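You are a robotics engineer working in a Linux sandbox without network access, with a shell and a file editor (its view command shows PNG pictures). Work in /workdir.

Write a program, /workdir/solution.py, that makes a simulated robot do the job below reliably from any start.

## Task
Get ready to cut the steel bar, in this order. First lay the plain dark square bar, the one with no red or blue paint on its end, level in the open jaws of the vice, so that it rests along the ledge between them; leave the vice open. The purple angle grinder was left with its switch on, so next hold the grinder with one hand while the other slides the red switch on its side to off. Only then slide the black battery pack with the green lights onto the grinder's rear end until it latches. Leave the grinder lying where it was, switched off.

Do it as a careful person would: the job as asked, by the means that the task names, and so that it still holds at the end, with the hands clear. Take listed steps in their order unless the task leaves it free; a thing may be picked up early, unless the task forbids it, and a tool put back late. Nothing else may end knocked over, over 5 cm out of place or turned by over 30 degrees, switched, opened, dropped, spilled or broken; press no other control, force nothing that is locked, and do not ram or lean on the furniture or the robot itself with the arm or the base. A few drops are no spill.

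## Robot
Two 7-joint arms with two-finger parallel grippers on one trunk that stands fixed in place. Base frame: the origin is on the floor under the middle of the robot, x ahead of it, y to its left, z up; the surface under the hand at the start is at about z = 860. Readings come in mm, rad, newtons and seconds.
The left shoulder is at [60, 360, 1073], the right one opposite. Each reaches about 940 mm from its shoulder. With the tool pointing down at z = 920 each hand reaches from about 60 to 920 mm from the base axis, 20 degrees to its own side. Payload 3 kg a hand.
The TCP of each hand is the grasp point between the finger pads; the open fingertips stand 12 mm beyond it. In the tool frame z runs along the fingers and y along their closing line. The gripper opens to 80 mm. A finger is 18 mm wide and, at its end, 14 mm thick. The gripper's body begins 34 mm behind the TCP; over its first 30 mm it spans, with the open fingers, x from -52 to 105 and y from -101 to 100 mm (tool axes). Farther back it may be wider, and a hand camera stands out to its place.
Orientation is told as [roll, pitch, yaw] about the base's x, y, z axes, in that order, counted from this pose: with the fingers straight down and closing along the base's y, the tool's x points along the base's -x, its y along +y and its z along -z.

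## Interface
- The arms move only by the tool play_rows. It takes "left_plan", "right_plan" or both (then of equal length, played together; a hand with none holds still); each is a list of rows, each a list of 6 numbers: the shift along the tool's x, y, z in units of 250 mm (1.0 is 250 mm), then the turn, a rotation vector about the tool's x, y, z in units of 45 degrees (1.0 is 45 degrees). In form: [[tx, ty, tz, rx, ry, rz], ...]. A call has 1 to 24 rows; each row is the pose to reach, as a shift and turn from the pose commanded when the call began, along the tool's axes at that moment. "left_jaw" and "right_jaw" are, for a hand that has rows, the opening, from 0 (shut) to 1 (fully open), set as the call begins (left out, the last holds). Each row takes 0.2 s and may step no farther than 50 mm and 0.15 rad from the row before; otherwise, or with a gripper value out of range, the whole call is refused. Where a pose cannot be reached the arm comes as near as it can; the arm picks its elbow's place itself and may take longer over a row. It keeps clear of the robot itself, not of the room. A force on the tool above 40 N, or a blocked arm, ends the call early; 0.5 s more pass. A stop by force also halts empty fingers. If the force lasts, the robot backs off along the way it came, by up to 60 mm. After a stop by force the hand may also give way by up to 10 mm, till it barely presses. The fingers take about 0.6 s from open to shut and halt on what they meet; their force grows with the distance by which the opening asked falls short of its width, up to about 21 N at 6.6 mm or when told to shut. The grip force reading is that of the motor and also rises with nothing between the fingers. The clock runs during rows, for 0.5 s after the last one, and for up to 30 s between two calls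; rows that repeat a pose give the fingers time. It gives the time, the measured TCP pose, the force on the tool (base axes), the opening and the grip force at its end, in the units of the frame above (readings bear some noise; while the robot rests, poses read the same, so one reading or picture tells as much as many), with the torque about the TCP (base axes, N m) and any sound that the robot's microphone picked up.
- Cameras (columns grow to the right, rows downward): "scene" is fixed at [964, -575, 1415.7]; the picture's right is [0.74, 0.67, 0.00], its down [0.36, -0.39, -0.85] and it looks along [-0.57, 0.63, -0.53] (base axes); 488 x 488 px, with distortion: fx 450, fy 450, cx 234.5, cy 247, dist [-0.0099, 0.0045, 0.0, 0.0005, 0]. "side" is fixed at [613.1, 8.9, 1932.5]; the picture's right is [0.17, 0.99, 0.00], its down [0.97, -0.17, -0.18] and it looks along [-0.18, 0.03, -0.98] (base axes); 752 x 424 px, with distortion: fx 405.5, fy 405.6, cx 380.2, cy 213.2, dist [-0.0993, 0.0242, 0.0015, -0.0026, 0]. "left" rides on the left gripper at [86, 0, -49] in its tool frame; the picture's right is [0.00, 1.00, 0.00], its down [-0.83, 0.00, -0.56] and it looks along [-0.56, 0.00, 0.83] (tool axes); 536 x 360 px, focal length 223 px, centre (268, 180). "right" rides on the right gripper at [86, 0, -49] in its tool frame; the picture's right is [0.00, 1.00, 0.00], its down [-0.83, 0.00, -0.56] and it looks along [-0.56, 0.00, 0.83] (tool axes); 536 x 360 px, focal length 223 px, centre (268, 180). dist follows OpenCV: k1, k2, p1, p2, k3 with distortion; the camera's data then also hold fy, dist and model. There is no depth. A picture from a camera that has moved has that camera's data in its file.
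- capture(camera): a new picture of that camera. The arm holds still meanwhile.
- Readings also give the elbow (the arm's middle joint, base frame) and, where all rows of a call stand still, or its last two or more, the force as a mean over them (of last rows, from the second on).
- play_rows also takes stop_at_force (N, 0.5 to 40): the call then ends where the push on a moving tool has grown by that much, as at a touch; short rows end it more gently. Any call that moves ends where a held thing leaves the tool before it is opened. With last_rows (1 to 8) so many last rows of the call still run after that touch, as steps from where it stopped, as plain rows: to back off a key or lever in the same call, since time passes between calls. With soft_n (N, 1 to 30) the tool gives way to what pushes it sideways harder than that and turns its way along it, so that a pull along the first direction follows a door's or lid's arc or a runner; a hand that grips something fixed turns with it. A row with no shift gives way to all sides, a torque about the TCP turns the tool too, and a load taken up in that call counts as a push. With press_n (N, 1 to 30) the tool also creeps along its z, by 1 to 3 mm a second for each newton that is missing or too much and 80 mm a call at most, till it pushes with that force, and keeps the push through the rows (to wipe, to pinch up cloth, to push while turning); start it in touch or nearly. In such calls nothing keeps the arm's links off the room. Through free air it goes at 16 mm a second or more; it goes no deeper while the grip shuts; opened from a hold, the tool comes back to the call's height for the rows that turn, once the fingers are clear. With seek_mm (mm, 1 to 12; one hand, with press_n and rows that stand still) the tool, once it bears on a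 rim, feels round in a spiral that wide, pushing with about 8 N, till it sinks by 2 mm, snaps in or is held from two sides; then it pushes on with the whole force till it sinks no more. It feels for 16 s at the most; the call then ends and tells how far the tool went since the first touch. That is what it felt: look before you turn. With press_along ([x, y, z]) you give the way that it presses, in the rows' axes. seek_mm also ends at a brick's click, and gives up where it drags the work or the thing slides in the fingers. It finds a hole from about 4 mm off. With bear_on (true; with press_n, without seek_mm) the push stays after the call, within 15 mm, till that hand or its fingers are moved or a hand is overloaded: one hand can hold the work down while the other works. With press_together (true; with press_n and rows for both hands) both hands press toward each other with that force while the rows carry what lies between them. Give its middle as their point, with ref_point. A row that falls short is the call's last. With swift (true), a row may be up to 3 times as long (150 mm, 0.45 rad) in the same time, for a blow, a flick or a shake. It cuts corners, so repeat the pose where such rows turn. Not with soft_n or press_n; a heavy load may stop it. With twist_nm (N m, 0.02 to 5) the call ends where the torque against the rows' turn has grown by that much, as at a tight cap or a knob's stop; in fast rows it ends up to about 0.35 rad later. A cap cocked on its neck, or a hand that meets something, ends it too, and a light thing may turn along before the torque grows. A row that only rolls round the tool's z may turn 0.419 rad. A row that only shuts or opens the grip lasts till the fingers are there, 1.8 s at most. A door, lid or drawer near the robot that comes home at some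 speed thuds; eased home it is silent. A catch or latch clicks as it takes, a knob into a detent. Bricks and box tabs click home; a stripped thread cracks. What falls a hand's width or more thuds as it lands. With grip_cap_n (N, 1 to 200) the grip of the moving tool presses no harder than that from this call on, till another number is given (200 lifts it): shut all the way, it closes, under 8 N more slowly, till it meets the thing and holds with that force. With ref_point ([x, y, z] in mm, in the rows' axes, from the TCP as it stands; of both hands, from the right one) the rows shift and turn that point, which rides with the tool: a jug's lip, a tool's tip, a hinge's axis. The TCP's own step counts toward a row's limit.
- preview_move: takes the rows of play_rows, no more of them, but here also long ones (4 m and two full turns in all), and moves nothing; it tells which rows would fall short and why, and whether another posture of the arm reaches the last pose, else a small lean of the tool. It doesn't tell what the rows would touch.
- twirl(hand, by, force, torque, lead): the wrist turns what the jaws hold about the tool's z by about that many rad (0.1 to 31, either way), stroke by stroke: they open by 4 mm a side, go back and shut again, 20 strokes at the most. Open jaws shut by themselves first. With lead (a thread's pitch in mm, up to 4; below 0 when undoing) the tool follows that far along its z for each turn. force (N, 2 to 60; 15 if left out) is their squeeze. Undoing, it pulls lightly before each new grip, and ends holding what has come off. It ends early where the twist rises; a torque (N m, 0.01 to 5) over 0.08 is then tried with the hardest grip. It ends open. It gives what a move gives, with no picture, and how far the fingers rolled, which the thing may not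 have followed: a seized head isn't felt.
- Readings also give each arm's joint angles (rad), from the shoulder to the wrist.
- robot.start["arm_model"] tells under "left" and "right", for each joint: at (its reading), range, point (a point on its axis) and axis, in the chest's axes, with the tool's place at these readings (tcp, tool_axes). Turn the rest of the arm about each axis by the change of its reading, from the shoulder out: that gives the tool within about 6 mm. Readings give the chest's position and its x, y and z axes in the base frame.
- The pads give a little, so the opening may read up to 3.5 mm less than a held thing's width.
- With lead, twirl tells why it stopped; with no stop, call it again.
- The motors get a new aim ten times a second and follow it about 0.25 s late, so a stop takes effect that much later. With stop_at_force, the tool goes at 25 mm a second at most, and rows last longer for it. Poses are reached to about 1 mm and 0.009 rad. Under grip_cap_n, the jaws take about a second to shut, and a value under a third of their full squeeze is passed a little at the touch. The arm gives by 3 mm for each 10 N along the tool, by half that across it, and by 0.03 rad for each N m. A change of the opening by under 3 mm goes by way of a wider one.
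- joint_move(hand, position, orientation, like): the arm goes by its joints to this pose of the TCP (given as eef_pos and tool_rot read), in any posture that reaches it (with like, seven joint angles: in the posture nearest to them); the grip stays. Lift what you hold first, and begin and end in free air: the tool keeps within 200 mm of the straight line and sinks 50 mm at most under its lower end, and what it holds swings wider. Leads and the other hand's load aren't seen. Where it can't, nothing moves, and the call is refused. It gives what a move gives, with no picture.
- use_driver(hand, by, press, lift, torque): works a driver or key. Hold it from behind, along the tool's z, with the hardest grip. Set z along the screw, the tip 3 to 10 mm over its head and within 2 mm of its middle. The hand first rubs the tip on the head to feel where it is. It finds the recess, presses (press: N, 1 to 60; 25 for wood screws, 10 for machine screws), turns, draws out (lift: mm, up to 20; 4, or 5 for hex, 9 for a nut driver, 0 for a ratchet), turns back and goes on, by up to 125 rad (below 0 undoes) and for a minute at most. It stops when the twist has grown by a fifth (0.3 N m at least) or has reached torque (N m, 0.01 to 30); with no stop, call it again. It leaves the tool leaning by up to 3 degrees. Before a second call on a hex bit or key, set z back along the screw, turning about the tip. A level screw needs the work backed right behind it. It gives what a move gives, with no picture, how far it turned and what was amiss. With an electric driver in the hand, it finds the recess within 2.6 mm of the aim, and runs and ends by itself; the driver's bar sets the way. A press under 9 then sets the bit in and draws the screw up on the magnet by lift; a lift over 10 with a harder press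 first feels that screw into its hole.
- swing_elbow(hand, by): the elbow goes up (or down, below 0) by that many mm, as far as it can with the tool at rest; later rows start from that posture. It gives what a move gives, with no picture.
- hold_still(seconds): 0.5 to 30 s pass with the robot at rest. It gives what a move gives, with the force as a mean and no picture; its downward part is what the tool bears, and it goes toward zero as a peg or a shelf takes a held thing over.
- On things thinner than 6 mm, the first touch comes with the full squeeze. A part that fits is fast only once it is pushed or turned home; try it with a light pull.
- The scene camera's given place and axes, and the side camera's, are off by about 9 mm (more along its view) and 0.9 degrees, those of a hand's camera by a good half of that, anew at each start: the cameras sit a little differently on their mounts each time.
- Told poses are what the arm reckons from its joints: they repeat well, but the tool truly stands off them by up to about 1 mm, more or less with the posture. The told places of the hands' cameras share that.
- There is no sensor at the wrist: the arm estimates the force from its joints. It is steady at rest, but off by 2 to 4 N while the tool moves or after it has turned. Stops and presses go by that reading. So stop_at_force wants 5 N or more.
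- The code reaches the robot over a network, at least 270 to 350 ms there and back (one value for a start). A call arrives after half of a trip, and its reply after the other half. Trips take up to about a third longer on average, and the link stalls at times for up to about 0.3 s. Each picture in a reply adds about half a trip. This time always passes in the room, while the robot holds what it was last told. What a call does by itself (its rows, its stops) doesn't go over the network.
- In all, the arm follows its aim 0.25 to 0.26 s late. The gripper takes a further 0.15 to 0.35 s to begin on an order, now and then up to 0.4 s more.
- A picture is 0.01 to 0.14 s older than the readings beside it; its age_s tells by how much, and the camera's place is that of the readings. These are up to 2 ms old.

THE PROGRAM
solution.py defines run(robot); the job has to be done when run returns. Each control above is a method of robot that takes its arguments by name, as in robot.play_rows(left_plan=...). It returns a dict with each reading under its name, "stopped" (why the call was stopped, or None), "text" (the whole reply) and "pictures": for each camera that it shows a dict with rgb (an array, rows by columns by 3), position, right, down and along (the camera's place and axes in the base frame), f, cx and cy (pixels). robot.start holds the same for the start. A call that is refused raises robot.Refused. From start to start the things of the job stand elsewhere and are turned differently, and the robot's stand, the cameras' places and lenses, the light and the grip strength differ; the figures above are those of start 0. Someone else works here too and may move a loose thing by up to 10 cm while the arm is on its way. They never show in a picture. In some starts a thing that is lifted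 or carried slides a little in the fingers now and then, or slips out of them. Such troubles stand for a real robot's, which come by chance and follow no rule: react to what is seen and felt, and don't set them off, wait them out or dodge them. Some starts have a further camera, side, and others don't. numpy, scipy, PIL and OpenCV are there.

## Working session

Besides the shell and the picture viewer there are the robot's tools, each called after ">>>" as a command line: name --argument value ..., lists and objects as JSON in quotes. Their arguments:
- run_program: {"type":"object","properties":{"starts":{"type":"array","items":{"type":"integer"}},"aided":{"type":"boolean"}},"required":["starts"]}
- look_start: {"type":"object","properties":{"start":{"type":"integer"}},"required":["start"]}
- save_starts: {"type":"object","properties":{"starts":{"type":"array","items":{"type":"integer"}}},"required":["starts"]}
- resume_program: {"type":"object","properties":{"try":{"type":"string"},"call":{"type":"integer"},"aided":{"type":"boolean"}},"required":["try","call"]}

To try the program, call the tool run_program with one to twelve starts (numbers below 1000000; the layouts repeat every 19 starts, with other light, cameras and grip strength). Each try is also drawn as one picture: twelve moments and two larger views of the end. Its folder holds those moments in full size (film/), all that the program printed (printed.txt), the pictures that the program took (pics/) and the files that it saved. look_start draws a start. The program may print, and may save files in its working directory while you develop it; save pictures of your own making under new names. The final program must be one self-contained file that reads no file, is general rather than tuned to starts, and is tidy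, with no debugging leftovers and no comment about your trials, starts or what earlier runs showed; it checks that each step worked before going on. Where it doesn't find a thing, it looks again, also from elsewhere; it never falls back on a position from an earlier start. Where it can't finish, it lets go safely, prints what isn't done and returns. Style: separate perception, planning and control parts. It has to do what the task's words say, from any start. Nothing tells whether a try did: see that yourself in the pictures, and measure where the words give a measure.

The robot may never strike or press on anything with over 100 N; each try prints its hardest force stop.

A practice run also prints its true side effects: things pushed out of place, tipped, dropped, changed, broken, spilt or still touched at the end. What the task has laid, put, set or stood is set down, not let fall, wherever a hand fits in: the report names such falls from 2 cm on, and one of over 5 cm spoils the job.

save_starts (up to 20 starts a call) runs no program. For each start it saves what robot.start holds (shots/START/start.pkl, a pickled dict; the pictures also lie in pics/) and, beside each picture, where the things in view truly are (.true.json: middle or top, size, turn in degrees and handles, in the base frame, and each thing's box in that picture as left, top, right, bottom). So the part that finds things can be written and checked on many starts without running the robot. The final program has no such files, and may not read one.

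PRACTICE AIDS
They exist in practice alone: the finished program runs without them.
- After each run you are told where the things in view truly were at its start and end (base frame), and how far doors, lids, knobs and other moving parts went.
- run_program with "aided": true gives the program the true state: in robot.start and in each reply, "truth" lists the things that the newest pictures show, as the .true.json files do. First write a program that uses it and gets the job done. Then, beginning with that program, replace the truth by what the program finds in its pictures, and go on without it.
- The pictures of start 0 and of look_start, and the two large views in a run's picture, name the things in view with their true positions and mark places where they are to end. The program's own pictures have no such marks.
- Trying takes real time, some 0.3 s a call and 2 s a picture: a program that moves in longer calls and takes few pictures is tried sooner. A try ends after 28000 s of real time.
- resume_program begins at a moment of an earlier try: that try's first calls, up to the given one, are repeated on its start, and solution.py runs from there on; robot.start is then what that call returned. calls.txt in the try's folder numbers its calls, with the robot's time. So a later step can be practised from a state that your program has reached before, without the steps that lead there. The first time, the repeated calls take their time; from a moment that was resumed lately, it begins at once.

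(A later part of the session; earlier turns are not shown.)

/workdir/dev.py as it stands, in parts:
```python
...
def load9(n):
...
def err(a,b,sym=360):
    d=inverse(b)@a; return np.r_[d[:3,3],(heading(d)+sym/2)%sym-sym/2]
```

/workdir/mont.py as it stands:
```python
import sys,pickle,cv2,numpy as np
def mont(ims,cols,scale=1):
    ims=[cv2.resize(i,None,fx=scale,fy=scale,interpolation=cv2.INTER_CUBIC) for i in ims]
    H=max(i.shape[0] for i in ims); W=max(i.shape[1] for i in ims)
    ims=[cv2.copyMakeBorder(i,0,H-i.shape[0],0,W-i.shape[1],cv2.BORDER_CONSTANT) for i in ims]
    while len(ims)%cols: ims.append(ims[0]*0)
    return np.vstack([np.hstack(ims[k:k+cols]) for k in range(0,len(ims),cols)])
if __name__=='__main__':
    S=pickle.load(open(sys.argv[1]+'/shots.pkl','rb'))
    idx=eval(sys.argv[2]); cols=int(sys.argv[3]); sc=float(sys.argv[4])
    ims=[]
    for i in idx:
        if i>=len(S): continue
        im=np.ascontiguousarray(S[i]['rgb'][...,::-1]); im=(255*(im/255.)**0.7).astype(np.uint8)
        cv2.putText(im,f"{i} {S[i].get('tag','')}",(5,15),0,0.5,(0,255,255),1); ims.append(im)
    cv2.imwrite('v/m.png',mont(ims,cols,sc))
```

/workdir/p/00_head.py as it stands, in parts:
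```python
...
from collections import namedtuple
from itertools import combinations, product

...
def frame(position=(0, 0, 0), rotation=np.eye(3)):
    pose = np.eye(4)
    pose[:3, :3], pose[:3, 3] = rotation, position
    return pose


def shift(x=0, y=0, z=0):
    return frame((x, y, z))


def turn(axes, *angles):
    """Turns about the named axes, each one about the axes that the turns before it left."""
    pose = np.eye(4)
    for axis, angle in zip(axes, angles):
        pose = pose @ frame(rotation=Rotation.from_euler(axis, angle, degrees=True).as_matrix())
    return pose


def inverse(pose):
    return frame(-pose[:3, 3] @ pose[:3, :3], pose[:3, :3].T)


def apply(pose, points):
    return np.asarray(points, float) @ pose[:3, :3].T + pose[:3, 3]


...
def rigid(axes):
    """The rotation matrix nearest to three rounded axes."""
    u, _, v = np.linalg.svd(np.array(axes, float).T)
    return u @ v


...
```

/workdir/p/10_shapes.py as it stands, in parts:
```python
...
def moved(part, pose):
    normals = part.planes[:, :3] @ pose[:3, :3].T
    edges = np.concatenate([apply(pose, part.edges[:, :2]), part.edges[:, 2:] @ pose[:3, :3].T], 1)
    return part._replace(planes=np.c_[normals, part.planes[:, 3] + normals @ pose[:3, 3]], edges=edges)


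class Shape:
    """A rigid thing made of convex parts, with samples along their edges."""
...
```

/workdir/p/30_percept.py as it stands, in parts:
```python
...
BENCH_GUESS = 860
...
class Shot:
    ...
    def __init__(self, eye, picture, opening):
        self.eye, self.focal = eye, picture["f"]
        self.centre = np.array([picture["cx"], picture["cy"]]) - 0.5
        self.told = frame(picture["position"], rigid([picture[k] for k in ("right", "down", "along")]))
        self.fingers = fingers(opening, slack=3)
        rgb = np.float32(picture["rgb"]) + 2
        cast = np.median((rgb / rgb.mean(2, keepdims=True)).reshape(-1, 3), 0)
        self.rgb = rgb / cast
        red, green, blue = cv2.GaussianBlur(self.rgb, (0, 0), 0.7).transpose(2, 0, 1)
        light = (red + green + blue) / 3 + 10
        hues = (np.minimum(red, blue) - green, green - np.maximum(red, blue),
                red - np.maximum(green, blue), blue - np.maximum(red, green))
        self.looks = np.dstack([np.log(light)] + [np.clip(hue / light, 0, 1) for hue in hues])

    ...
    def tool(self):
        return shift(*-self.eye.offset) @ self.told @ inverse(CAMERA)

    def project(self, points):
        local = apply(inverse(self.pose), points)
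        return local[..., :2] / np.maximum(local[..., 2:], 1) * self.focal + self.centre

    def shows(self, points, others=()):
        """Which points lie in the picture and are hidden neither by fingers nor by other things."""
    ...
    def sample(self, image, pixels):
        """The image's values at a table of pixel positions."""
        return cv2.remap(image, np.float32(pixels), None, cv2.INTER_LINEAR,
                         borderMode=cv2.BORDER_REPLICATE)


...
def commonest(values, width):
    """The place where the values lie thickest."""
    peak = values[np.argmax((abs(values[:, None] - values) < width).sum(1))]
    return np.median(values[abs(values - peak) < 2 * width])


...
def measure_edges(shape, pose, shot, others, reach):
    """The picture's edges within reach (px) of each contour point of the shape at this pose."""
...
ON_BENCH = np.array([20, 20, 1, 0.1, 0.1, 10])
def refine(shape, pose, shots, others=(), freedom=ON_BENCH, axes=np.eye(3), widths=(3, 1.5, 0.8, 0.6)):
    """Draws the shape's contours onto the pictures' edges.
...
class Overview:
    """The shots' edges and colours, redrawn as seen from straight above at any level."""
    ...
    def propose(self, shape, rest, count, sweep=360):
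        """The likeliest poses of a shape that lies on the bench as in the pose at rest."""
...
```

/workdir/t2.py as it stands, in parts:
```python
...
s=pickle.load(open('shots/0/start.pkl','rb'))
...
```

View /workdir/v/m.png

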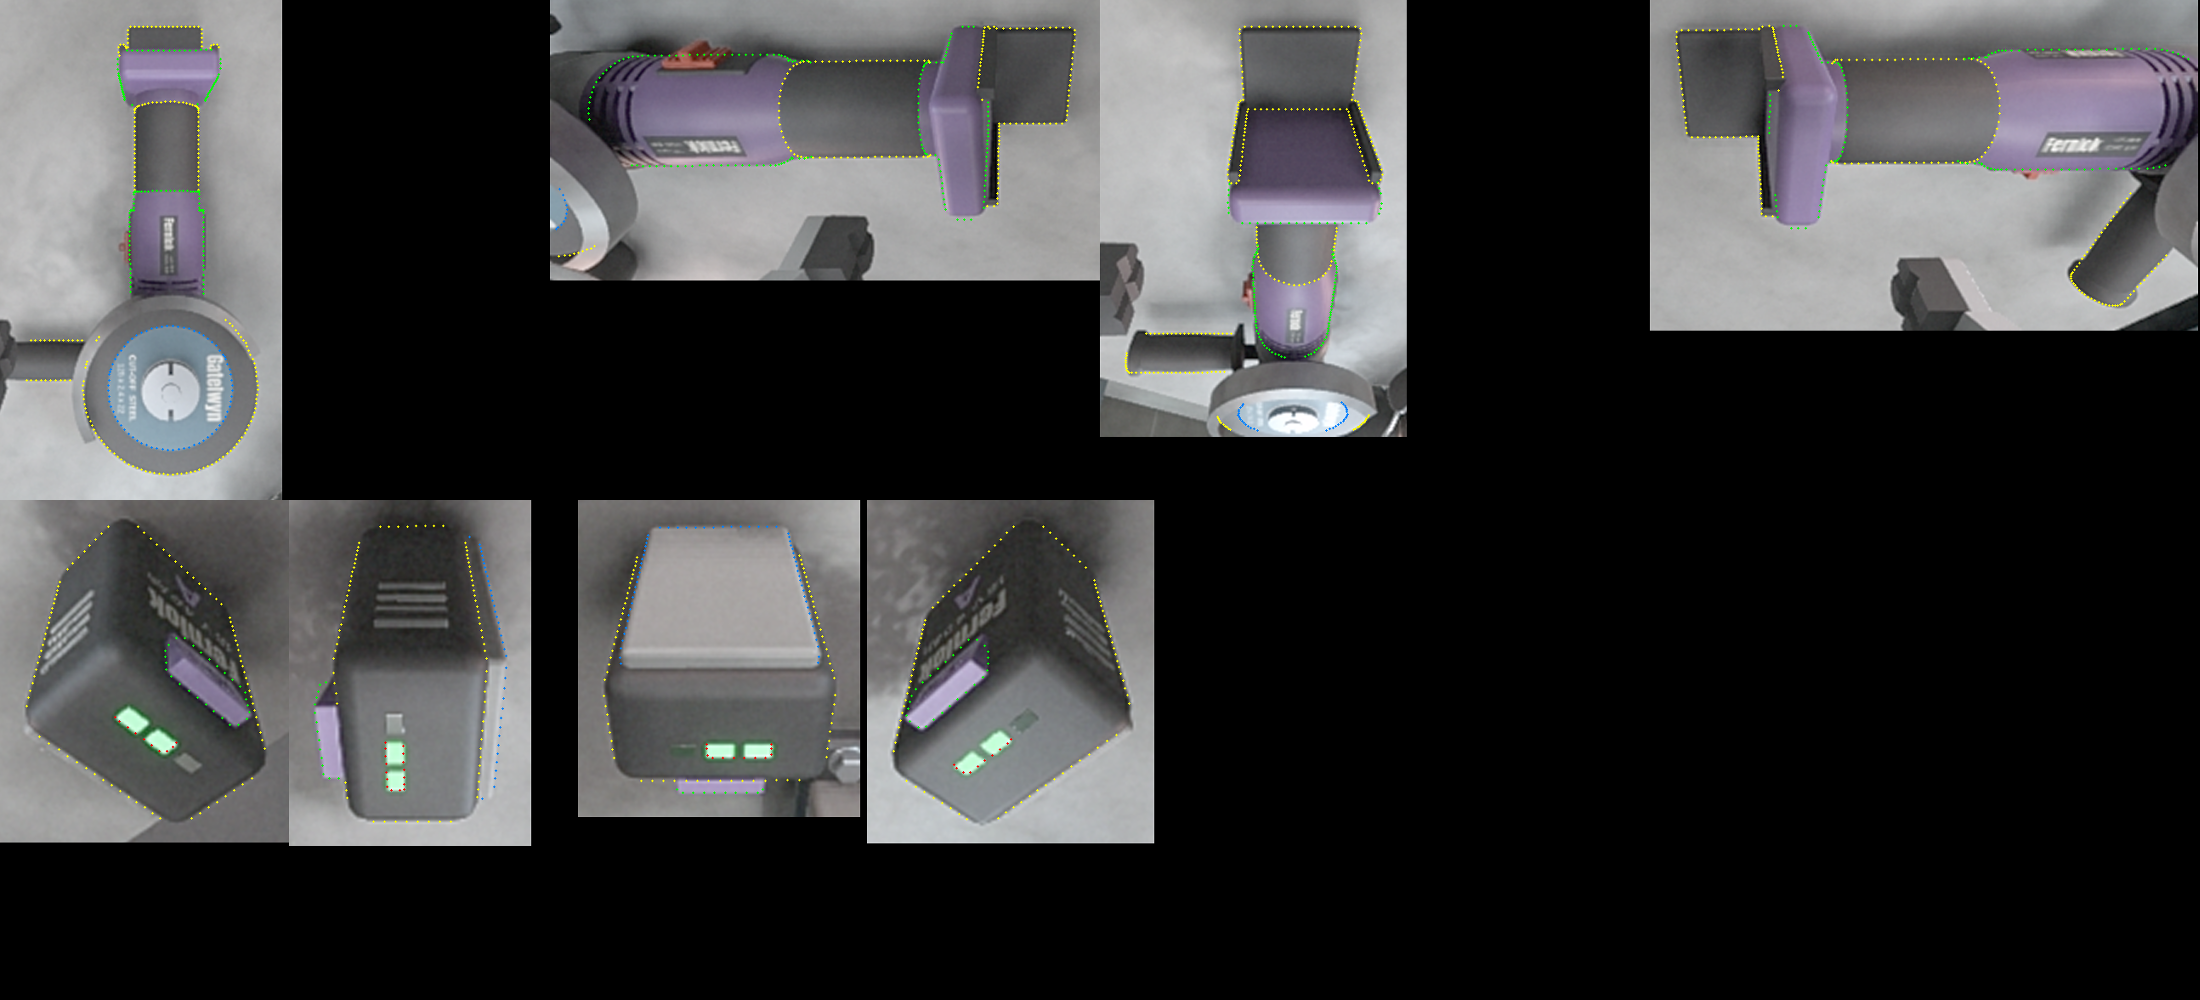

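```bash
cd /workdir && cat > p/20_models.py <<'E'
# ----------------------------------------------------------------------------------------------
# Models of the things. A part's tone tells how it looks; "bulk" is room that a part may take up.
# ----------------------------------------------------------------------------------------------

# The bar: its origin is its middle, and x runs along it.
BAR_LENGTH, BAR_WIDTH = 220, 12
BAR = Shape(box((-110, 110), (-6, 6), (-6, 6), "dark"))
BAR_LINE = Shape(box((-260, 260), (-6, 6), (-6, 6), "dark"))

# The vice: its origin is on the bench under the middle of the ledge, and x runs toward the screw.
LEDGE_TOP, GAP_MIDDLE, GAP_WIDTH, JAW_END = 85, 3, 30, 50
VICE = Shape(
    box((-56, 137), (-74.5, 74.5), (0, 13), "dark", 2),
    box((-50, -19), (-50, 50), (13, 94), "any", 3),
    box((-19, -12), (-50, 50), (60, 95)),
    box((-12, 12), (-50, 50), (25, LEDGE_TOP)),
    box((18.5, 44), (-50, 50), (85.5, 95)),
    box((44, 77.5), (-50, 50), (30, 95), "any", 4),
    box((-12, 139), (-39.5, 39.5), (13, 25)),
    box((117, 137.5), (-24, 24), (25, 76.5), "any", 6),
    rod("x", (77, 187), (0, 56), 8.5),
    rod("x", (187, 211), (0, 56), 12),
    moved(rod("y", (-60, 60), (0, 0), 9, "bulk"), shift(200, 0, 56) @ turn("x", 24)),
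    *[rod("z", (13, 21), centre, 9) for centre in product((-33, 108.5), (-63, 63))])

# The grinder, lying disc up: its origin is on the bench under the disc, x runs toward the head
# and the switch is on the side of -y. The pack slides down the rear of the foot, between rails.
FOOT_MIDDLE, FOOT_WIDTH, FOOT_TOP, RAIL_TOP = -232, 74, 85, 74
SWITCH_ON, SWITCH_OFF, SWITCH_SIDE, SWITCH_LEVEL = -95, -107, -36, 36
GRINDER = Shape(
    box((-241.7, -222.3), (-36.8, 36.8), (1, 84.5), "purple", 5),
    box((-248.5, -241.7), (31.7, 36.7), (7, RAIL_TOP), "dark"),
    box((-248.5, -241.7), (-36.7, -31.7), (7, RAIL_TOP), "dark"),
    box((-294, -241.7), (-34, 34), (1, 6), "dark", 1),
    rod("x", (-222.3, -210), (0, 35), 26, "purple"),
    rod("x", (-210, -141), (0, 35), 27, "dark"),
    rod("x", (-141, -126), (0, 35), 27.5, "purple"),
    rod("x", (-126, -50), (0, 35), 31, "purple"),
    rod("z", (0, 80), (0, 0), 36, "bulk"),
    rod("z", (82, 85), (0, 0), 62.5, "dark"),
    rod("z", (85, 85.5), (0, 0), 44.5),
    *[moved(box((62, 69), (-19, 19), (72, 96), "bulk"), turn("z", a)) for a in range(125, 300, 32)],
    rod("y", (-146, -54), (36.5, 0), 15.5, "dark"),
    rod("y", (-54, -46), (36.5, 0), 25, "bulk"))

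# The battery pack: its origin is its middle, x runs out of its slide plate and z out of its lights.
PACK_SIZE, PLATE_END = np.array([52, 72, 105]), -50
PACK = Shape(
    box((-25.2, 19.8), (-35.6, 35.6), (-52.2, 53), "dark", 7),
    box((15, 26), (-30, 30), (PLATE_END, 45.5), "any", 3),
    box((-31.5, -25), (-15, 15), (35.5, 48.5), "purple"),
    box((-10.5, -5), (-16.2, 4), (52, 53.3), "green"))
PACK_HOME = shift(-268.5, 0, 61.3)

SHAPES = {"vice": VICE, "grinder": GRINDER, "pack": PACK, "bar": BAR}

# The hand, in the tool's frame.
FULL_OPENING, FINGER_REACH, FINGER_WIDTH = 80, 12, 18
CAMERA = frame((86, 0, -49.1), rigid([(0, 1, 0), (-0.827, 0, -0.562), (-0.562, 0, 0.827)]))
PALM = Shape(
    box((-22, 22), (-103, 103), (-125, -34), "bulk", 4),
    box((-20, 20), (0, 95), (-155, -110), "bulk", 8),
    box((-53, -30), (-17, 17), (-80, -45), "bulk"),
    box((70, 107), (-16, 16), (-80, -50), "bulk", 4),
    box((20, 80), (-6, 6), (-98, -70), "bulk"),
    box((-46, 46), (-46, 46), (-260, -105), "bulk", 30), spacing=9)


@cache
def fingers(opening, slack=0):
    steps = ((9, (0, 14), (-5, FINGER_REACH)), (10, (6, 20), (-13, -5)), (11, (8, 26), (-34, -13)))
    grow = np.array([-slack, slack])
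    return Shape(*[box(grow + (-x, x), side * (opening / 2 + grow + y), grow + z, "bulk")
                   for side in (-1, 1) for x, y, z in steps], spacing=6)


E
sed -i 's/^from itertools import combinations, product/from functools import cache\nfrom itertools import product/' p/00_head.py
sed -i 's/self.fingers = fingers(opening, slack=3)/self.fingers = fingers(round(opening), slack=3)/' p/30_percept.py
cat > p/35_scene.py <<'E'
def slide_along(pose, shots, others):
    """Shifts the bar's pose along its line to where the pictures show both of its sides."""
    middles = np.arange(-150, 151, 2)
    score = -0.002 * abs(middles)
    for shot in shots:
        edges = measure_edges(BAR_LINE, pose, shot, others, 1.5)
        if edges:
            places = apply(inverse(pose), edges.points)[:, 0]
            score += (abs(places - middles[:, None]) < BAR_LENGTH / 2) @ (edges.weights.max(1) - 0.5)
    return pose @ shift(middles[score.argmax()])


def painted(pose, shots, others):
    """Whether the bar at this pose bears red or blue paint."""
    points = apply(pose, np.linspace((-BAR_LENGTH / 2, 0, 2), (BAR_LENGTH / 2, 0, 2), 56))
    paint, views = np.zeros(len(points)), np.zeros(len(points))
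    for shot in shots:
        seen = shot.shows(points, others)
        paint += seen * (shot.sample(shot.looks[..., 3:], shot.project(points)[None])[0].max(1) > 0.45)
        views += seen
    return (paint > views / 2).sum() >= 2


def switch_place(grinder, shot, others):
    """Where along the grinder the red switch is seen, or None."""
    along = np.arange(SWITCH_OFF - 25, SWITCH_ON + 25, 0.5)
    levels = np.arange(SWITCH_LEVEL - 8, SWITCH_LEVEL + 9)
    points = apply(grinder, [(x, SWITCH_SIDE, z) for z in levels for x in along])
    red = shot.sample(shot.looks[..., 3], shot.project(points)[None]).reshape(len(levels), -1) > 0.35
    covered = along[red.mean(0) > 0.4]
    if shot.shows(points, others).mean() < 0.9 or not 15 < len(covered) / 2 < 45:
        return None
    return covered.mean()


class Scene:
    """Where the bench and the things on it are."""

    AREA = (180, -760), (1040, 760)
    SURE = {"vice": 0.42, "grinder": 0.45, "pack": 0.45, "bar": 0.62}
    RESTS = {"vice": [np.eye(4)], "grinder": [np.eye(4)], "bar": [shift(z=BAR_WIDTH / 2)],
             "pack": [shift(z=PACK_SIZE[2] / 2)]}

    def __init__(self):
        self.bench, self.poses = BENCH_GUESS, {}

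    def things(self, *without):
        return [Thing(SHAPES[name], pose) for name, pose in self.poses.items() if name not in without]

    def map_bench(self, shots, points):
        """Finds the bench's height and all things. The points are places that were seen twice."""
        heights = np.sort(points[:, 2])
        if len(heights) > 50:
            self.bench = commonest(heights[:len(heights) // 3], 2)
        overview = Overview(shots, self.bench, *self.AREA)
        loose = ON_BENCH * [1, 1, 5, 1, 1, 1]
        for name in SHAPES:
            self.pick(name, self.guesses(name, overview), shots, freedom=loose)
        levels = [self.poses[name][2, 3] for name in ("vice", "grinder") if name in self.poses]
        self.bench = np.mean(levels or self.bench)
        for name, pose in self.poses.items():
            pose[2, 3] = self.bench + self.RESTS[name][0][2, 3]

    def guesses(self, name, overview):
        count, sweep = (8, 180) if name == "bar" else (3, 360)
        return [pose for rest in self.RESTS[name]
                for pose in overview.propose(SHAPES[name], rest, count, sweep)]

    def fit(self, name, pose, shots, others, freedom=ON_BENCH):
        """The thing's fit near the pose; its quality is naught if it cannot be that thing."""
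        fit = refine(SHAPES[name], pose, shots, others, freedom)
        if name == "bar" and fit.quality > 0.3:
            fit = refine(BAR, slide_along(fit.pose, shots, others), shots, others, freedom)
            if painted(fit.pose, shots, others):
                return fit._replace(quality=0.0)
        return fit._replace(quality=fit.quality * min(1, fit.count / 50))

    def pick(self, name, guesses, shots, others=(), freedom=ON_BENCH):
        """Notes the best fitting guess as the thing's pose, if it fits well."""
        others = [*self.things(name), *others]
        fits = [self.fit(name, pose, shots, others, freedom) for pose in guesses]
        best = max(fits, key=lambda fit: fit.quality)
        if best.quality > self.SURE[name]:
            self.poses[name] = best.pose
        return best.quality > self.SURE[name]

    def locate(self, name, shots, others=(), around=None):
        """Looks for the thing round the given place, or else all over the bench."""
        low, high = self.AREA if around is None else (around[:2] - 220, around[:2] + 220)
        guesses = self.guesses(name, Overview(shots, self.bench, low, high))
        return self.pick(name, guesses + [self.poses[name]] if name in self.poses else guesses, shots, others)

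    def track(self, name, shot, others=()):
        """Measures the thing anew, provided that it is still about where it was."""
        return self.pick(name, [self.poses[name]], [shot], others)

    def bar_goal(self, yaw):
        return self.poses["vice"] @ shift(GAP_MIDDLE, 0, LEDGE_TOP + BAR_WIDTH / 2) @ turn("z", yaw)


def in_hand(name, grasp, shot, others):
    """The tool's pose on the thing that it holds, which may have slid between the pads, or None."""
    axes, freedom = shot.tool[:3, :3], np.array([10, 0.5, 10, 0.5, 10, 0.5])

    def attempt(x, z, tilt):
        pose = shot.tool @ shift(x, 0, z) @ turn("y", tilt) @ inverse(grasp)
        fit = refine(SHAPES[name], pose, [shot], others, freedom, axes, widths=(5, 3, 1.5, 1))
        return fit._replace(quality=fit.quality * min(1, fit.count / 15) - 0.002 * np.hypot(x, z))

    best = attempt(0, 0, 0)
    if best.quality < 0.6:
        tries = product((-8, 0, 8), (-4, 0, 6, 12), (-12, 0, 12))
        best = max((attempt(*slide) for slide in tries), key=lambda fit: fit.quality)
    return inverse(best.pose) @ shot.tool if best.quality > 0.45 else None


E
cat > t6.py <<'E'
exec(open('dev.py').read())
for n in range(int(sys.argv[1]),10,2):
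    shots,P=load9(n); S=[s for s in shots if s.tag=='survey']
    sc=Scene(); t=time.time(); sc.map_bench(S,np.zeros((0,3))); print(n,'bench %.2f t %.1f'%(sc.bench,time.time()-t),list(sc.poses))
    for name,tag in(('bar','square steel bar'),('vice','vice ledge'),('pack','battery pack'),('grinder','angle grinder')):
        if name not in sc.poses: continue
        sw=180 if name=='bar' else 360
        f=sc.fit(name,sc.poses[name],S,sc.things(name)); c=[s for s in shots if s.tag==tag]
        g=sc.fit(name,sc.poses[name],c,sc.things(name))
        print('  ',name,'%.2f'%f.quality,err(sc.poses[name],P[name],sw),'close %.2f'%g.quality,g.count,err(g.pose,P[name],sw))
E
export OMP_NUM_THREADS=1 OPENBLAS_NUM_THREADS=1; python3 t6.py 0 > v/a.txt & python3 t6.py 1 > v/b.txt; wait; cat v/a.txt v/b.txt
```

```text
0 bench 860.57 t 18.6 ['vice', 'grinder', 'pack', 'bar']
   bar 0.96 [ 0.67 -0.6   0.57 -0.11] close 0.61 122 [ 0.4  -0.24  0.86 -0.02]
   vice 0.70 [ 0.43  0.63  0.57 -0.03] close 0.76 571 [ 0.45  0.29  0.26 -0.03]
   pack 0.77 [ 0.13 -0.58  0.57 -0.13] close 0.90 138 [ 0.31 -0.03  0.14  0.19]
   grinder 0.87 [0.67 0.73 0.57 0.15] close 0.81 489 [0.53 1.01 0.95 0.22]
2 bench 860.31 t 18.5 ['vice', 'grinder', 'pack', 'bar']
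   bar 0.98 [ 0.87  0.13  0.31 -0.16] close 0.66 122 [ 0.8  -0.03  0.15 -0.03]
   vice 0.68 [0.03 0.6  0.31 0.09] close 0.73 570 [ 0.08  1.19 -0.83 -0.05]
   pack 0.76 [ 0.28 -0.27  0.31 -0.  ] close 0.88 138 [ 1.08 -0.3  -1.46  0.15]
   grinder 0.85 [0.96 0.92 0.31 0.52] close 0.90 382 [0.62 1.16 0.74 0.56]
4 bench 860.14 t 19.2 ['vice', 'grinder', 'pack']
   vice 0.67 [0.6  0.19 0.14 0.05] close 0.73 570 [0.87 0.87 0.14 0.02]
   pack 0.73 [-0.24 -0.75  0.14  0.09] close 0.88 138 [ 1.33 -0.7  -0.87 -0.01]
   grinder 0.81 [-0.45 -0.92  0.14 -0.27] close 0.84 367 [-0.54 -0.85 -0.3  -0.27]
6 bench 860.13 t 18.8 ['vice', 'grinder', 'pack']
   vice 0.70 [0.1  0.59 0.13 0.15] close 0.76 573 [ 0.4   1.02  0.19 -0.02]
   pack 0.75 [ 0.28 -0.1   0.13 -0.07] close 0.93 138 [ 1.19 -0.38 -0.83  0.08]
   grinder 0.86 [ 0.21 -0.17  0.13 -0.04] close 0.84 380 [ 0.22  0.33 -0.59 -0.01]
8 bench 860.34 t 19.2 ['vice', 'grinder', 'pack', 'bar']
   bar 0.98 [ 0.58 -0.02  0.34 -0.59] close 0.63 122 [ 0.28 -0.33  1.02 -0.65]
   vice 0.64 [ 0.04 -0.24  0.34 -0.01] close 0.70 569 [ 0.51 -0.38  0.6  -0.15]
   pack 0.77 [-0.2  -0.22  0.34 -0.37] close 0.93 138 [ 0.23 -0.35 -0.46 -0.15]
   grinder 0.82 [ 0.48 -1.44  0.34 -0.24] close 0.89 489 [ 0.25 -1.09 -0.04 -0.19]
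1 bench 860.81 t 18.1 ['vice', 'grinder', 'pack', 'bar']
   bar 0.97 [0.29 0.48 0.81 0.13] close 0.61 122 [-0.32  0.77  0.35  0.14]
   vice 0.66 [-0.81  0.15  0.81  0.02] close 0.73 570 [ 0.01 -0.11 -0.32 -0.22]
   pack 0.73 [-0.34  0.43  0.81 -0.19] close 0.73 163 [-0.24  0.55 -0.28 -0.19]
   grinder 0.83 [ 0.89 -0.29  0.81  0.03] close 0.76 492 [ 0.04 -0.73  0.99  0.07]
3 bench 860.39 t 16.8 ['vice', 'grinder', 'pack', 'bar']
   bar 0.98 [0.77 0.82 0.39 0.27] close 0.71 109 [0.7  1.12 0.42 0.36]
   vice 0.71 [-1.05 -0.77  0.39 -0.04] close 0.73 576 [-0.77 -1.15  0.23 -0.1 ]
   pack 0.82 [-0.79  0.77  0.39  0.04] close 0.94 133 [-0.77  2.61 -0.26 -0.78]
   grinder 0.86 [-0.56  0.66  0.39 -0.1 ] close 0.89 376 [-0.56  0.74 -0.59  0.03]
5 bench 859.98 t 18.4 ['vice', 'grinder', 'pack', 'bar']
   bar 0.87 [ 0.4  -0.75 -0.02  0.1 ] close 0.60 122 [-0.33 -0.1  -0.7   0.41]
   vice 0.61 [-0.41 -0.02 -0.02  0.12] close 0.62 576 [ 0.1   1.05 -1.2  -0.12]
   pack 0.69 [-0.12 -0.15 -0.02  0.02] close 0.89 138 [ 1.24 -0.07 -2.49 -0.03]
   grinder 0.79 [ 0.62  0.06 -0.02  0.05] close 0.92 364 [ 0.95  0.06 -0.09  0.14]
7 bench 859.65 t 17.4 ['vice', 'grinder', 'pack']
   vice 0.63 [-0.55  0.51 -0.35  0.05] close 0.69 576 [ 0.08  0.62 -0.07 -0.01]
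   pack 0.76 [ 0.35  0.24 -0.35 -0.43] close 0.75 163 [ 0.01  0.01 -1.31 -0.3 ]
   grinder 0.83 [ 0.41 -1.03 -0.35 -0.48] close 0.83 370 [ 0.27 -1.37 -0.98 -0.46]
9 bench 861.54 t 19.2 ['vice', 'grinder', 'pack', 'bar']
   bar 0.93 [ 0.71 -0.12  1.54  0.13] close 0.60 120 [1.46 0.35 0.92 0.18]
   vice 0.62 [-0.37  0.88  1.54  0.05] close 0.68 578 [-0.15  1.39  0.28  0.04]
   pack 0.73 [ 0.6  -0.16  1.54 -0.21] close 0.86 138 [ 1.26  0.36 -0.56  0.15]
   grinder 0.84 [0.62 0.18 1.54 0.01] close 0.88 383 [0.2  0.15 1.5  0.03]
```

```bash
cd /workdir; ls; wc -l p/*; cat p/00_head.py p/10_shapes.py p/20_models.py
```

```text
ba0.py
dev.py
mont.py
orth.py
p
pics
runs
shots
solution.py
src
srch.py
srch2.py
start0
t1.py
t2.py
t3.py
t4.py
t5.py
t6.py
t7.py
tbl.py
tbl.txt
tune.py
v
   87 p/00_head.py
   92 p/10_shapes.py
   76 p/20_models.py
  253 p/30_percept.py
  116 p/35_scene.py
   61 p/40_arm.py
  685 total
"""Get ready to cut the steel bar: bar into the vice, grinder switched off, battery pack on.

Lengths are in mm, and angles in degrees where nothing else is said. A pose is a 4 x 4 matrix.
The parts, in order: geometry, models of the things, perception, planning, control, the job.
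"""
from collections import namedtuple
from functools import cache
from itertools import product

import cv2
import numpy as np
from scipy.optimize import least_squares
from scipy.spatial.transform import Rotation

SIDES = {"left": 1, "right": -1}


class GiveUp(Exception):
    """The job cannot be taken any further."""


class Retry(Exception):
    """An attempt at a step went wrong in a way that a fresh attempt may mend."""


# ----------------------------------------------------------------------------------------------
# Geometry
# ----------------------------------------------------------------------------------------------

def frame(position=(0, 0, 0), rotation=np.eye(3)):
    pose = np.eye(4)
    pose[:3, :3], pose[:3, 3] = rotation, position
    return pose


def shift(x=0, y=0, z=0):
    return frame((x, y, z))


def turn(axes, *angles):
    """Turns about the named axes, each one about the axes that the turns before it left."""
    pose = np.eye(4)
    for axis, angle in zip(axes, angles):
        pose = pose @ frame(rotation=Rotation.from_euler(axis, angle, degrees=True).as_matrix())
    return pose


def inverse(pose):
    return frame(-pose[:3, 3] @ pose[:3, :3], pose[:3, :3].T)


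def apply(pose, points):
    return np.asarray(points, float) @ pose[:3, :3].T + pose[:3, 3]


def unit(vectors):
    return vectors / np.maximum(np.linalg.norm(vectors, axis=-1, keepdims=True), 1e-9)


def heading(pose):
    return np.degrees(np.arctan2(pose[1, 0], pose[0, 0]))


def difference(a, b):
    """The distance and the angle between two poses."""
    angle = Rotation.from_matrix(a[:3, :3].T @ b[:3, :3]).magnitude()
    return np.linalg.norm(a[:3, 3] - b[:3, 3]), np.degrees(angle)


def line(start, end, step, angle_step):
    """Poses on the straight way to the end, without the start, no farther apart than the steps."""
    distance, angle = difference(start, end)
    count = max(1, int(np.ceil(max(distance / step, angle / angle_step))))
    spin = Rotation.from_matrix(start[:3, :3].T @ end[:3, :3]).as_rotvec()
    return [frame(start[:3, 3] + share * (end - start)[:3, 3],
                  start[:3, :3] @ Rotation.from_rotvec(share * spin).as_matrix())
            for share in np.arange(1, count + 1) / count]


def rigid(axes):
    """The rotation matrix nearest to three rounded axes."""
    u, _, v = np.linalg.svd(np.array(axes, float).T)
    return u @ v


DOWN = turn("y", 180)

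Part = namedtuple("Part", "planes edges rounding tone")


def prism(corners, span, axis, rounding, tone):
    """A convex outline drawn out along an axis; the rounding is added all round it."""
    corners = np.c_[corners, np.zeros(len(corners))]
    up = np.array([0, 0, 1.0])
    normals = unit(np.cross(np.roll(corners, -1, 0) - corners, up))
    planes = [np.r_[-up, -span[0]], np.r_[up, span[1]]]
    edges = []
    for k, corner in enumerate(corners):
        planes.append(np.r_[normals[k], normals[k] @ corner])
        edges.append([corner + span[0] * up, corner + span[1] * up, normals[k - 1], normals[k]])
        for level, lid in zip(span, (-up, up)):
            edges.append([corners[k - 1] + level * up, corner + level * up, normals[k - 1], lid])
    planes, roll = np.array(planes), "zxy".index(axis)
    planes = np.c_[np.roll(planes[:, :3], roll, 1), planes[:, 3] + rounding]
    return Part(planes, np.roll(edges, roll, 2), rounding, tone)


def box(x, y, z, tone="any", rounding=0):
    (x0, x1), (y0, y1), z = np.sort([x, y, z]) + [rounding, -rounding]
    return prism([(x0, y0), (x1, y0), (x1, y1), (x0, y1)], z, "z", rounding, tone)


def rod(axis, span, centre, radius, tone="any", rounding=0):
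    """A cylinder; its centre is given in the two axes that follow its own in x, y, z, x, y."""
    angles = np.linspace(0, 2 * np.pi, 24 if radius > 14 else 10, endpoint=False)
    corners = centre + (radius - rounding) * np.c_[np.cos(angles), np.sin(angles)]
    return prism(corners, np.add(span, [rounding, -rounding]), axis, rounding, tone)


def moved(part, pose):
    normals = part.planes[:, :3] @ pose[:3, :3].T
    edges = np.concatenate([apply(pose, part.edges[:, :2]), part.edges[:, 2:] @ pose[:3, :3].T], 1)
    return part._replace(planes=np.c_[normals, part.planes[:, 3] + normals @ pose[:3, 3]], edges=edges)


class Shape:
    """A rigid thing made of convex parts, with samples along their edges."""

    def __init__(self, *parts, spacing=4.0):
        self.parts, self.tones = parts, np.array([part.tone for part in parts])
        self.planes = np.vstack([part.planes for part in parts])
        self.firsts = np.cumsum([0] + [len(part.planes) for part in parts[:-1]])
        edges = np.vstack([part.edges for part in parts])
        owners = np.repeat(np.arange(len(parts)), [len(part.edges) for part in parts])
        lengths = np.linalg.norm(edges[:, 1] - edges[:, 0], axis=1)
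        counts = np.ceil(lengths / spacing).astype(int)
        shares = np.concatenate([(np.arange(count) + 0.5) / count for count in counts])[:, None]
        start, end, *self.faces = np.repeat(edges, counts, 0).transpose(1, 0, 2)
        self.points, self.along = start + shares * (end - start), unit(end - start)
        self.owners = np.repeat(owners, counts)
        self.rounding = np.array([part.rounding for part in parts])[self.owners, None]
        self.rim = self.points + self.rounding * unit(self.faces[0] + self.faces[1])
        self.middle = (self.rim.min(0) + self.rim.max(0)) / 2
        self.radius = np.linalg.norm(self.rim - self.middle, axis=1).max() + spacing

    def distance(self, points):
        """How far each point lies outside the shape, at least."""
        heights = points @ self.planes[:, :3].T - self.planes[:, 3]
        return np.maximum.reduceat(heights, self.firsts, axis=1).min(1)

    def crossings(self, eye, points):
        """Where the ray to each point enters each part: 0 at the eye, 1 at the point, else inf."""
        start = self.planes[:, :3] @ eye - self.planes[:, 3] + 0.3
        rate = (points - eye) @ self.planes[:, :3].T + 1e-9
        share = -start / rate
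        enter = np.maximum.reduceat(np.where(rate < 0, share, 0), self.firsts, axis=1)
        leave = np.minimum.reduceat(np.where(rate > 0, share, np.inf), self.firsts, axis=1)
        return np.where(enter < leave, enter, np.inf)

    def outline(self, eye):
        """The contours seen from the eye: points, outward normals, and the tones on either side."""
        rays = self.points - eye
        facing = [(rays * face).sum(1) < 0 for face in self.faces]
        on = facing[0] != facing[1]
        normals = unit(np.cross(self.along[on], rays[on]))
        normals *= np.sign((normals * (self.faces[0] + self.faces[1])[on]).sum(1, keepdims=True))
        points, owners = self.points[on] + self.rounding[on] * normals, self.owners[on]
        shares = self.crossings(eye, points + 0.8 * normals)
        shares[np.arange(len(points)), owners] = np.inf
        nearest = shares.min(1)
        inner = self.tones[owners]
        outer = np.where(np.isinf(nearest), "bench", self.tones[shares.argmin(1)])
        seen = (nearest > 1 - 1.5 / np.linalg.norm(rays[on], axis=1)) & (inner != "bulk")
        seen &= (inner != outer) | (inner == "any")
        return points[seen], normals[seen], inner[seen], outer[seen]


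Thing = namedtuple("Thing", "shape pose")

# ----------------------------------------------------------------------------------------------
# Models of the things. A part's tone tells how it looks; "bulk" is room that a part may take up.
# ----------------------------------------------------------------------------------------------

# The bar: its origin is its middle, and x runs along it.
BAR_LENGTH, BAR_WIDTH = 220, 12
BAR = Shape(box((-110, 110), (-6, 6), (-6, 6), "dark"))
BAR_LINE = Shape(box((-260, 260), (-6, 6), (-6, 6), "dark"))

# The vice: its origin is on the bench under the middle of the ledge, and x runs toward the screw.
LEDGE_TOP, GAP_MIDDLE, GAP_WIDTH, JAW_END = 85, 3, 30, 50
VICE = Shape(
    box((-56, 137), (-74.5, 74.5), (0, 13), "dark", 2),
    box((-50, -19), (-50, 50), (13, 94), "any", 3),
    box((-19, -12), (-50, 50), (60, 95)),
    box((-12, 12), (-50, 50), (25, LEDGE_TOP)),
    box((18.5, 44), (-50, 50), (85.5, 95)),
    box((44, 77.5), (-50, 50), (30, 95), "any", 4),
    box((-12, 139), (-39.5, 39.5), (13, 25)),
    box((117, 137.5), (-24, 24), (25, 76.5), "any", 6),
    rod("x", (77, 187), (0, 56), 8.5),
    rod("x", (187, 211), (0, 56), 12),
    moved(rod("y", (-60, 60), (0, 0), 9, "bulk"), shift(200, 0, 56) @ turn("x", 24)),
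    *[rod("z", (13, 21), centre, 9) for centre in product((-33, 108.5), (-63, 63))])

# The grinder, lying disc up: its origin is on the bench under the disc, x runs toward the head
# and the switch is on the side of -y. The pack slides down the rear of the foot, between rails.
FOOT_MIDDLE, FOOT_WIDTH, FOOT_TOP, RAIL_TOP = -232, 74, 85, 74
SWITCH_ON, SWITCH_OFF, SWITCH_SIDE, SWITCH_LEVEL = -95, -107, -36, 36
GRINDER = Shape(
    box((-241.7, -222.3), (-36.8, 36.8), (1, 84.5), "purple", 5),
    box((-248.5, -241.7), (31.7, 36.7), (7, RAIL_TOP), "dark"),
    box((-248.5, -241.7), (-36.7, -31.7), (7, RAIL_TOP), "dark"),
    box((-294, -241.7), (-34, 34), (1, 6), "dark", 1),
    rod("x", (-222.3, -210), (0, 35), 26, "purple"),
    rod("x", (-210, -141), (0, 35), 27, "dark"),
    rod("x", (-141, -126), (0, 35), 27.5, "purple"),
    rod("x", (-126, -50), (0, 35), 31, "purple"),
    rod("z", (0, 80), (0, 0), 36, "bulk"),
    rod("z", (82, 85), (0, 0), 62.5, "dark"),
    rod("z", (85, 85.5), (0, 0), 44.5),
    *[moved(box((62, 69), (-19, 19), (72, 96), "bulk"), turn("z", a)) for a in range(125, 300, 32)],
    rod("y", (-146, -54), (36.5, 0), 15.5, "dark"),
    rod("y", (-54, -46), (36.5, 0), 25, "bulk"))

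# The battery pack: its origin is its middle, x runs out of its slide plate and z out of its lights.
PACK_SIZE, PLATE_END = np.array([52, 72, 105]), -50
PACK = Shape(
    box((-25.2, 19.8), (-35.6, 35.6), (-52.2, 53), "dark", 7),
    box((15, 26), (-30, 30), (PLATE_END, 45.5), "any", 3),
    box((-31.5, -25), (-15, 15), (35.5, 48.5), "purple"),
    box((-10.5, -5), (-16.2, 4), (52, 53.3), "green"))
PACK_HOME = shift(-268.5, 0, 61.3)

SHAPES = {"vice": VICE, "grinder": GRINDER, "pack": PACK, "bar": BAR}

# The hand, in the tool's frame.
FULL_OPENING, FINGER_REACH, FINGER_WIDTH = 80, 12, 18
CAMERA = frame((86, 0, -49.1), rigid([(0, 1, 0), (-0.827, 0, -0.562), (-0.562, 0, 0.827)]))
PALM = Shape(
    box((-22, 22), (-103, 103), (-125, -34), "bulk", 4),
    box((-20, 20), (0, 95), (-155, -110), "bulk", 8),
    box((-53, -30), (-17, 17), (-80, -45), "bulk"),
    box((70, 107), (-16, 16), (-80, -50), "bulk", 4),
    box((20, 80), (-6, 6), (-98, -70), "bulk"),
    box((-46, 46), (-46, 46), (-260, -105), "bulk", 30), spacing=9)


@cache
def fingers(opening, slack=0):
    steps = ((9, (0, 14), (-5, FINGER_REACH)), (10, (6, 20), (-13, -5)), (11, (8, 26), (-34, -13)))
    grow = np.array([-slack, slack])
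    return Shape(*[box(grow + (-x, x), side * (opening / 2 + grow + y), grow + z, "bulk")
                   for side in (-1, 1) for x, y, z in steps], spacing=6)
```

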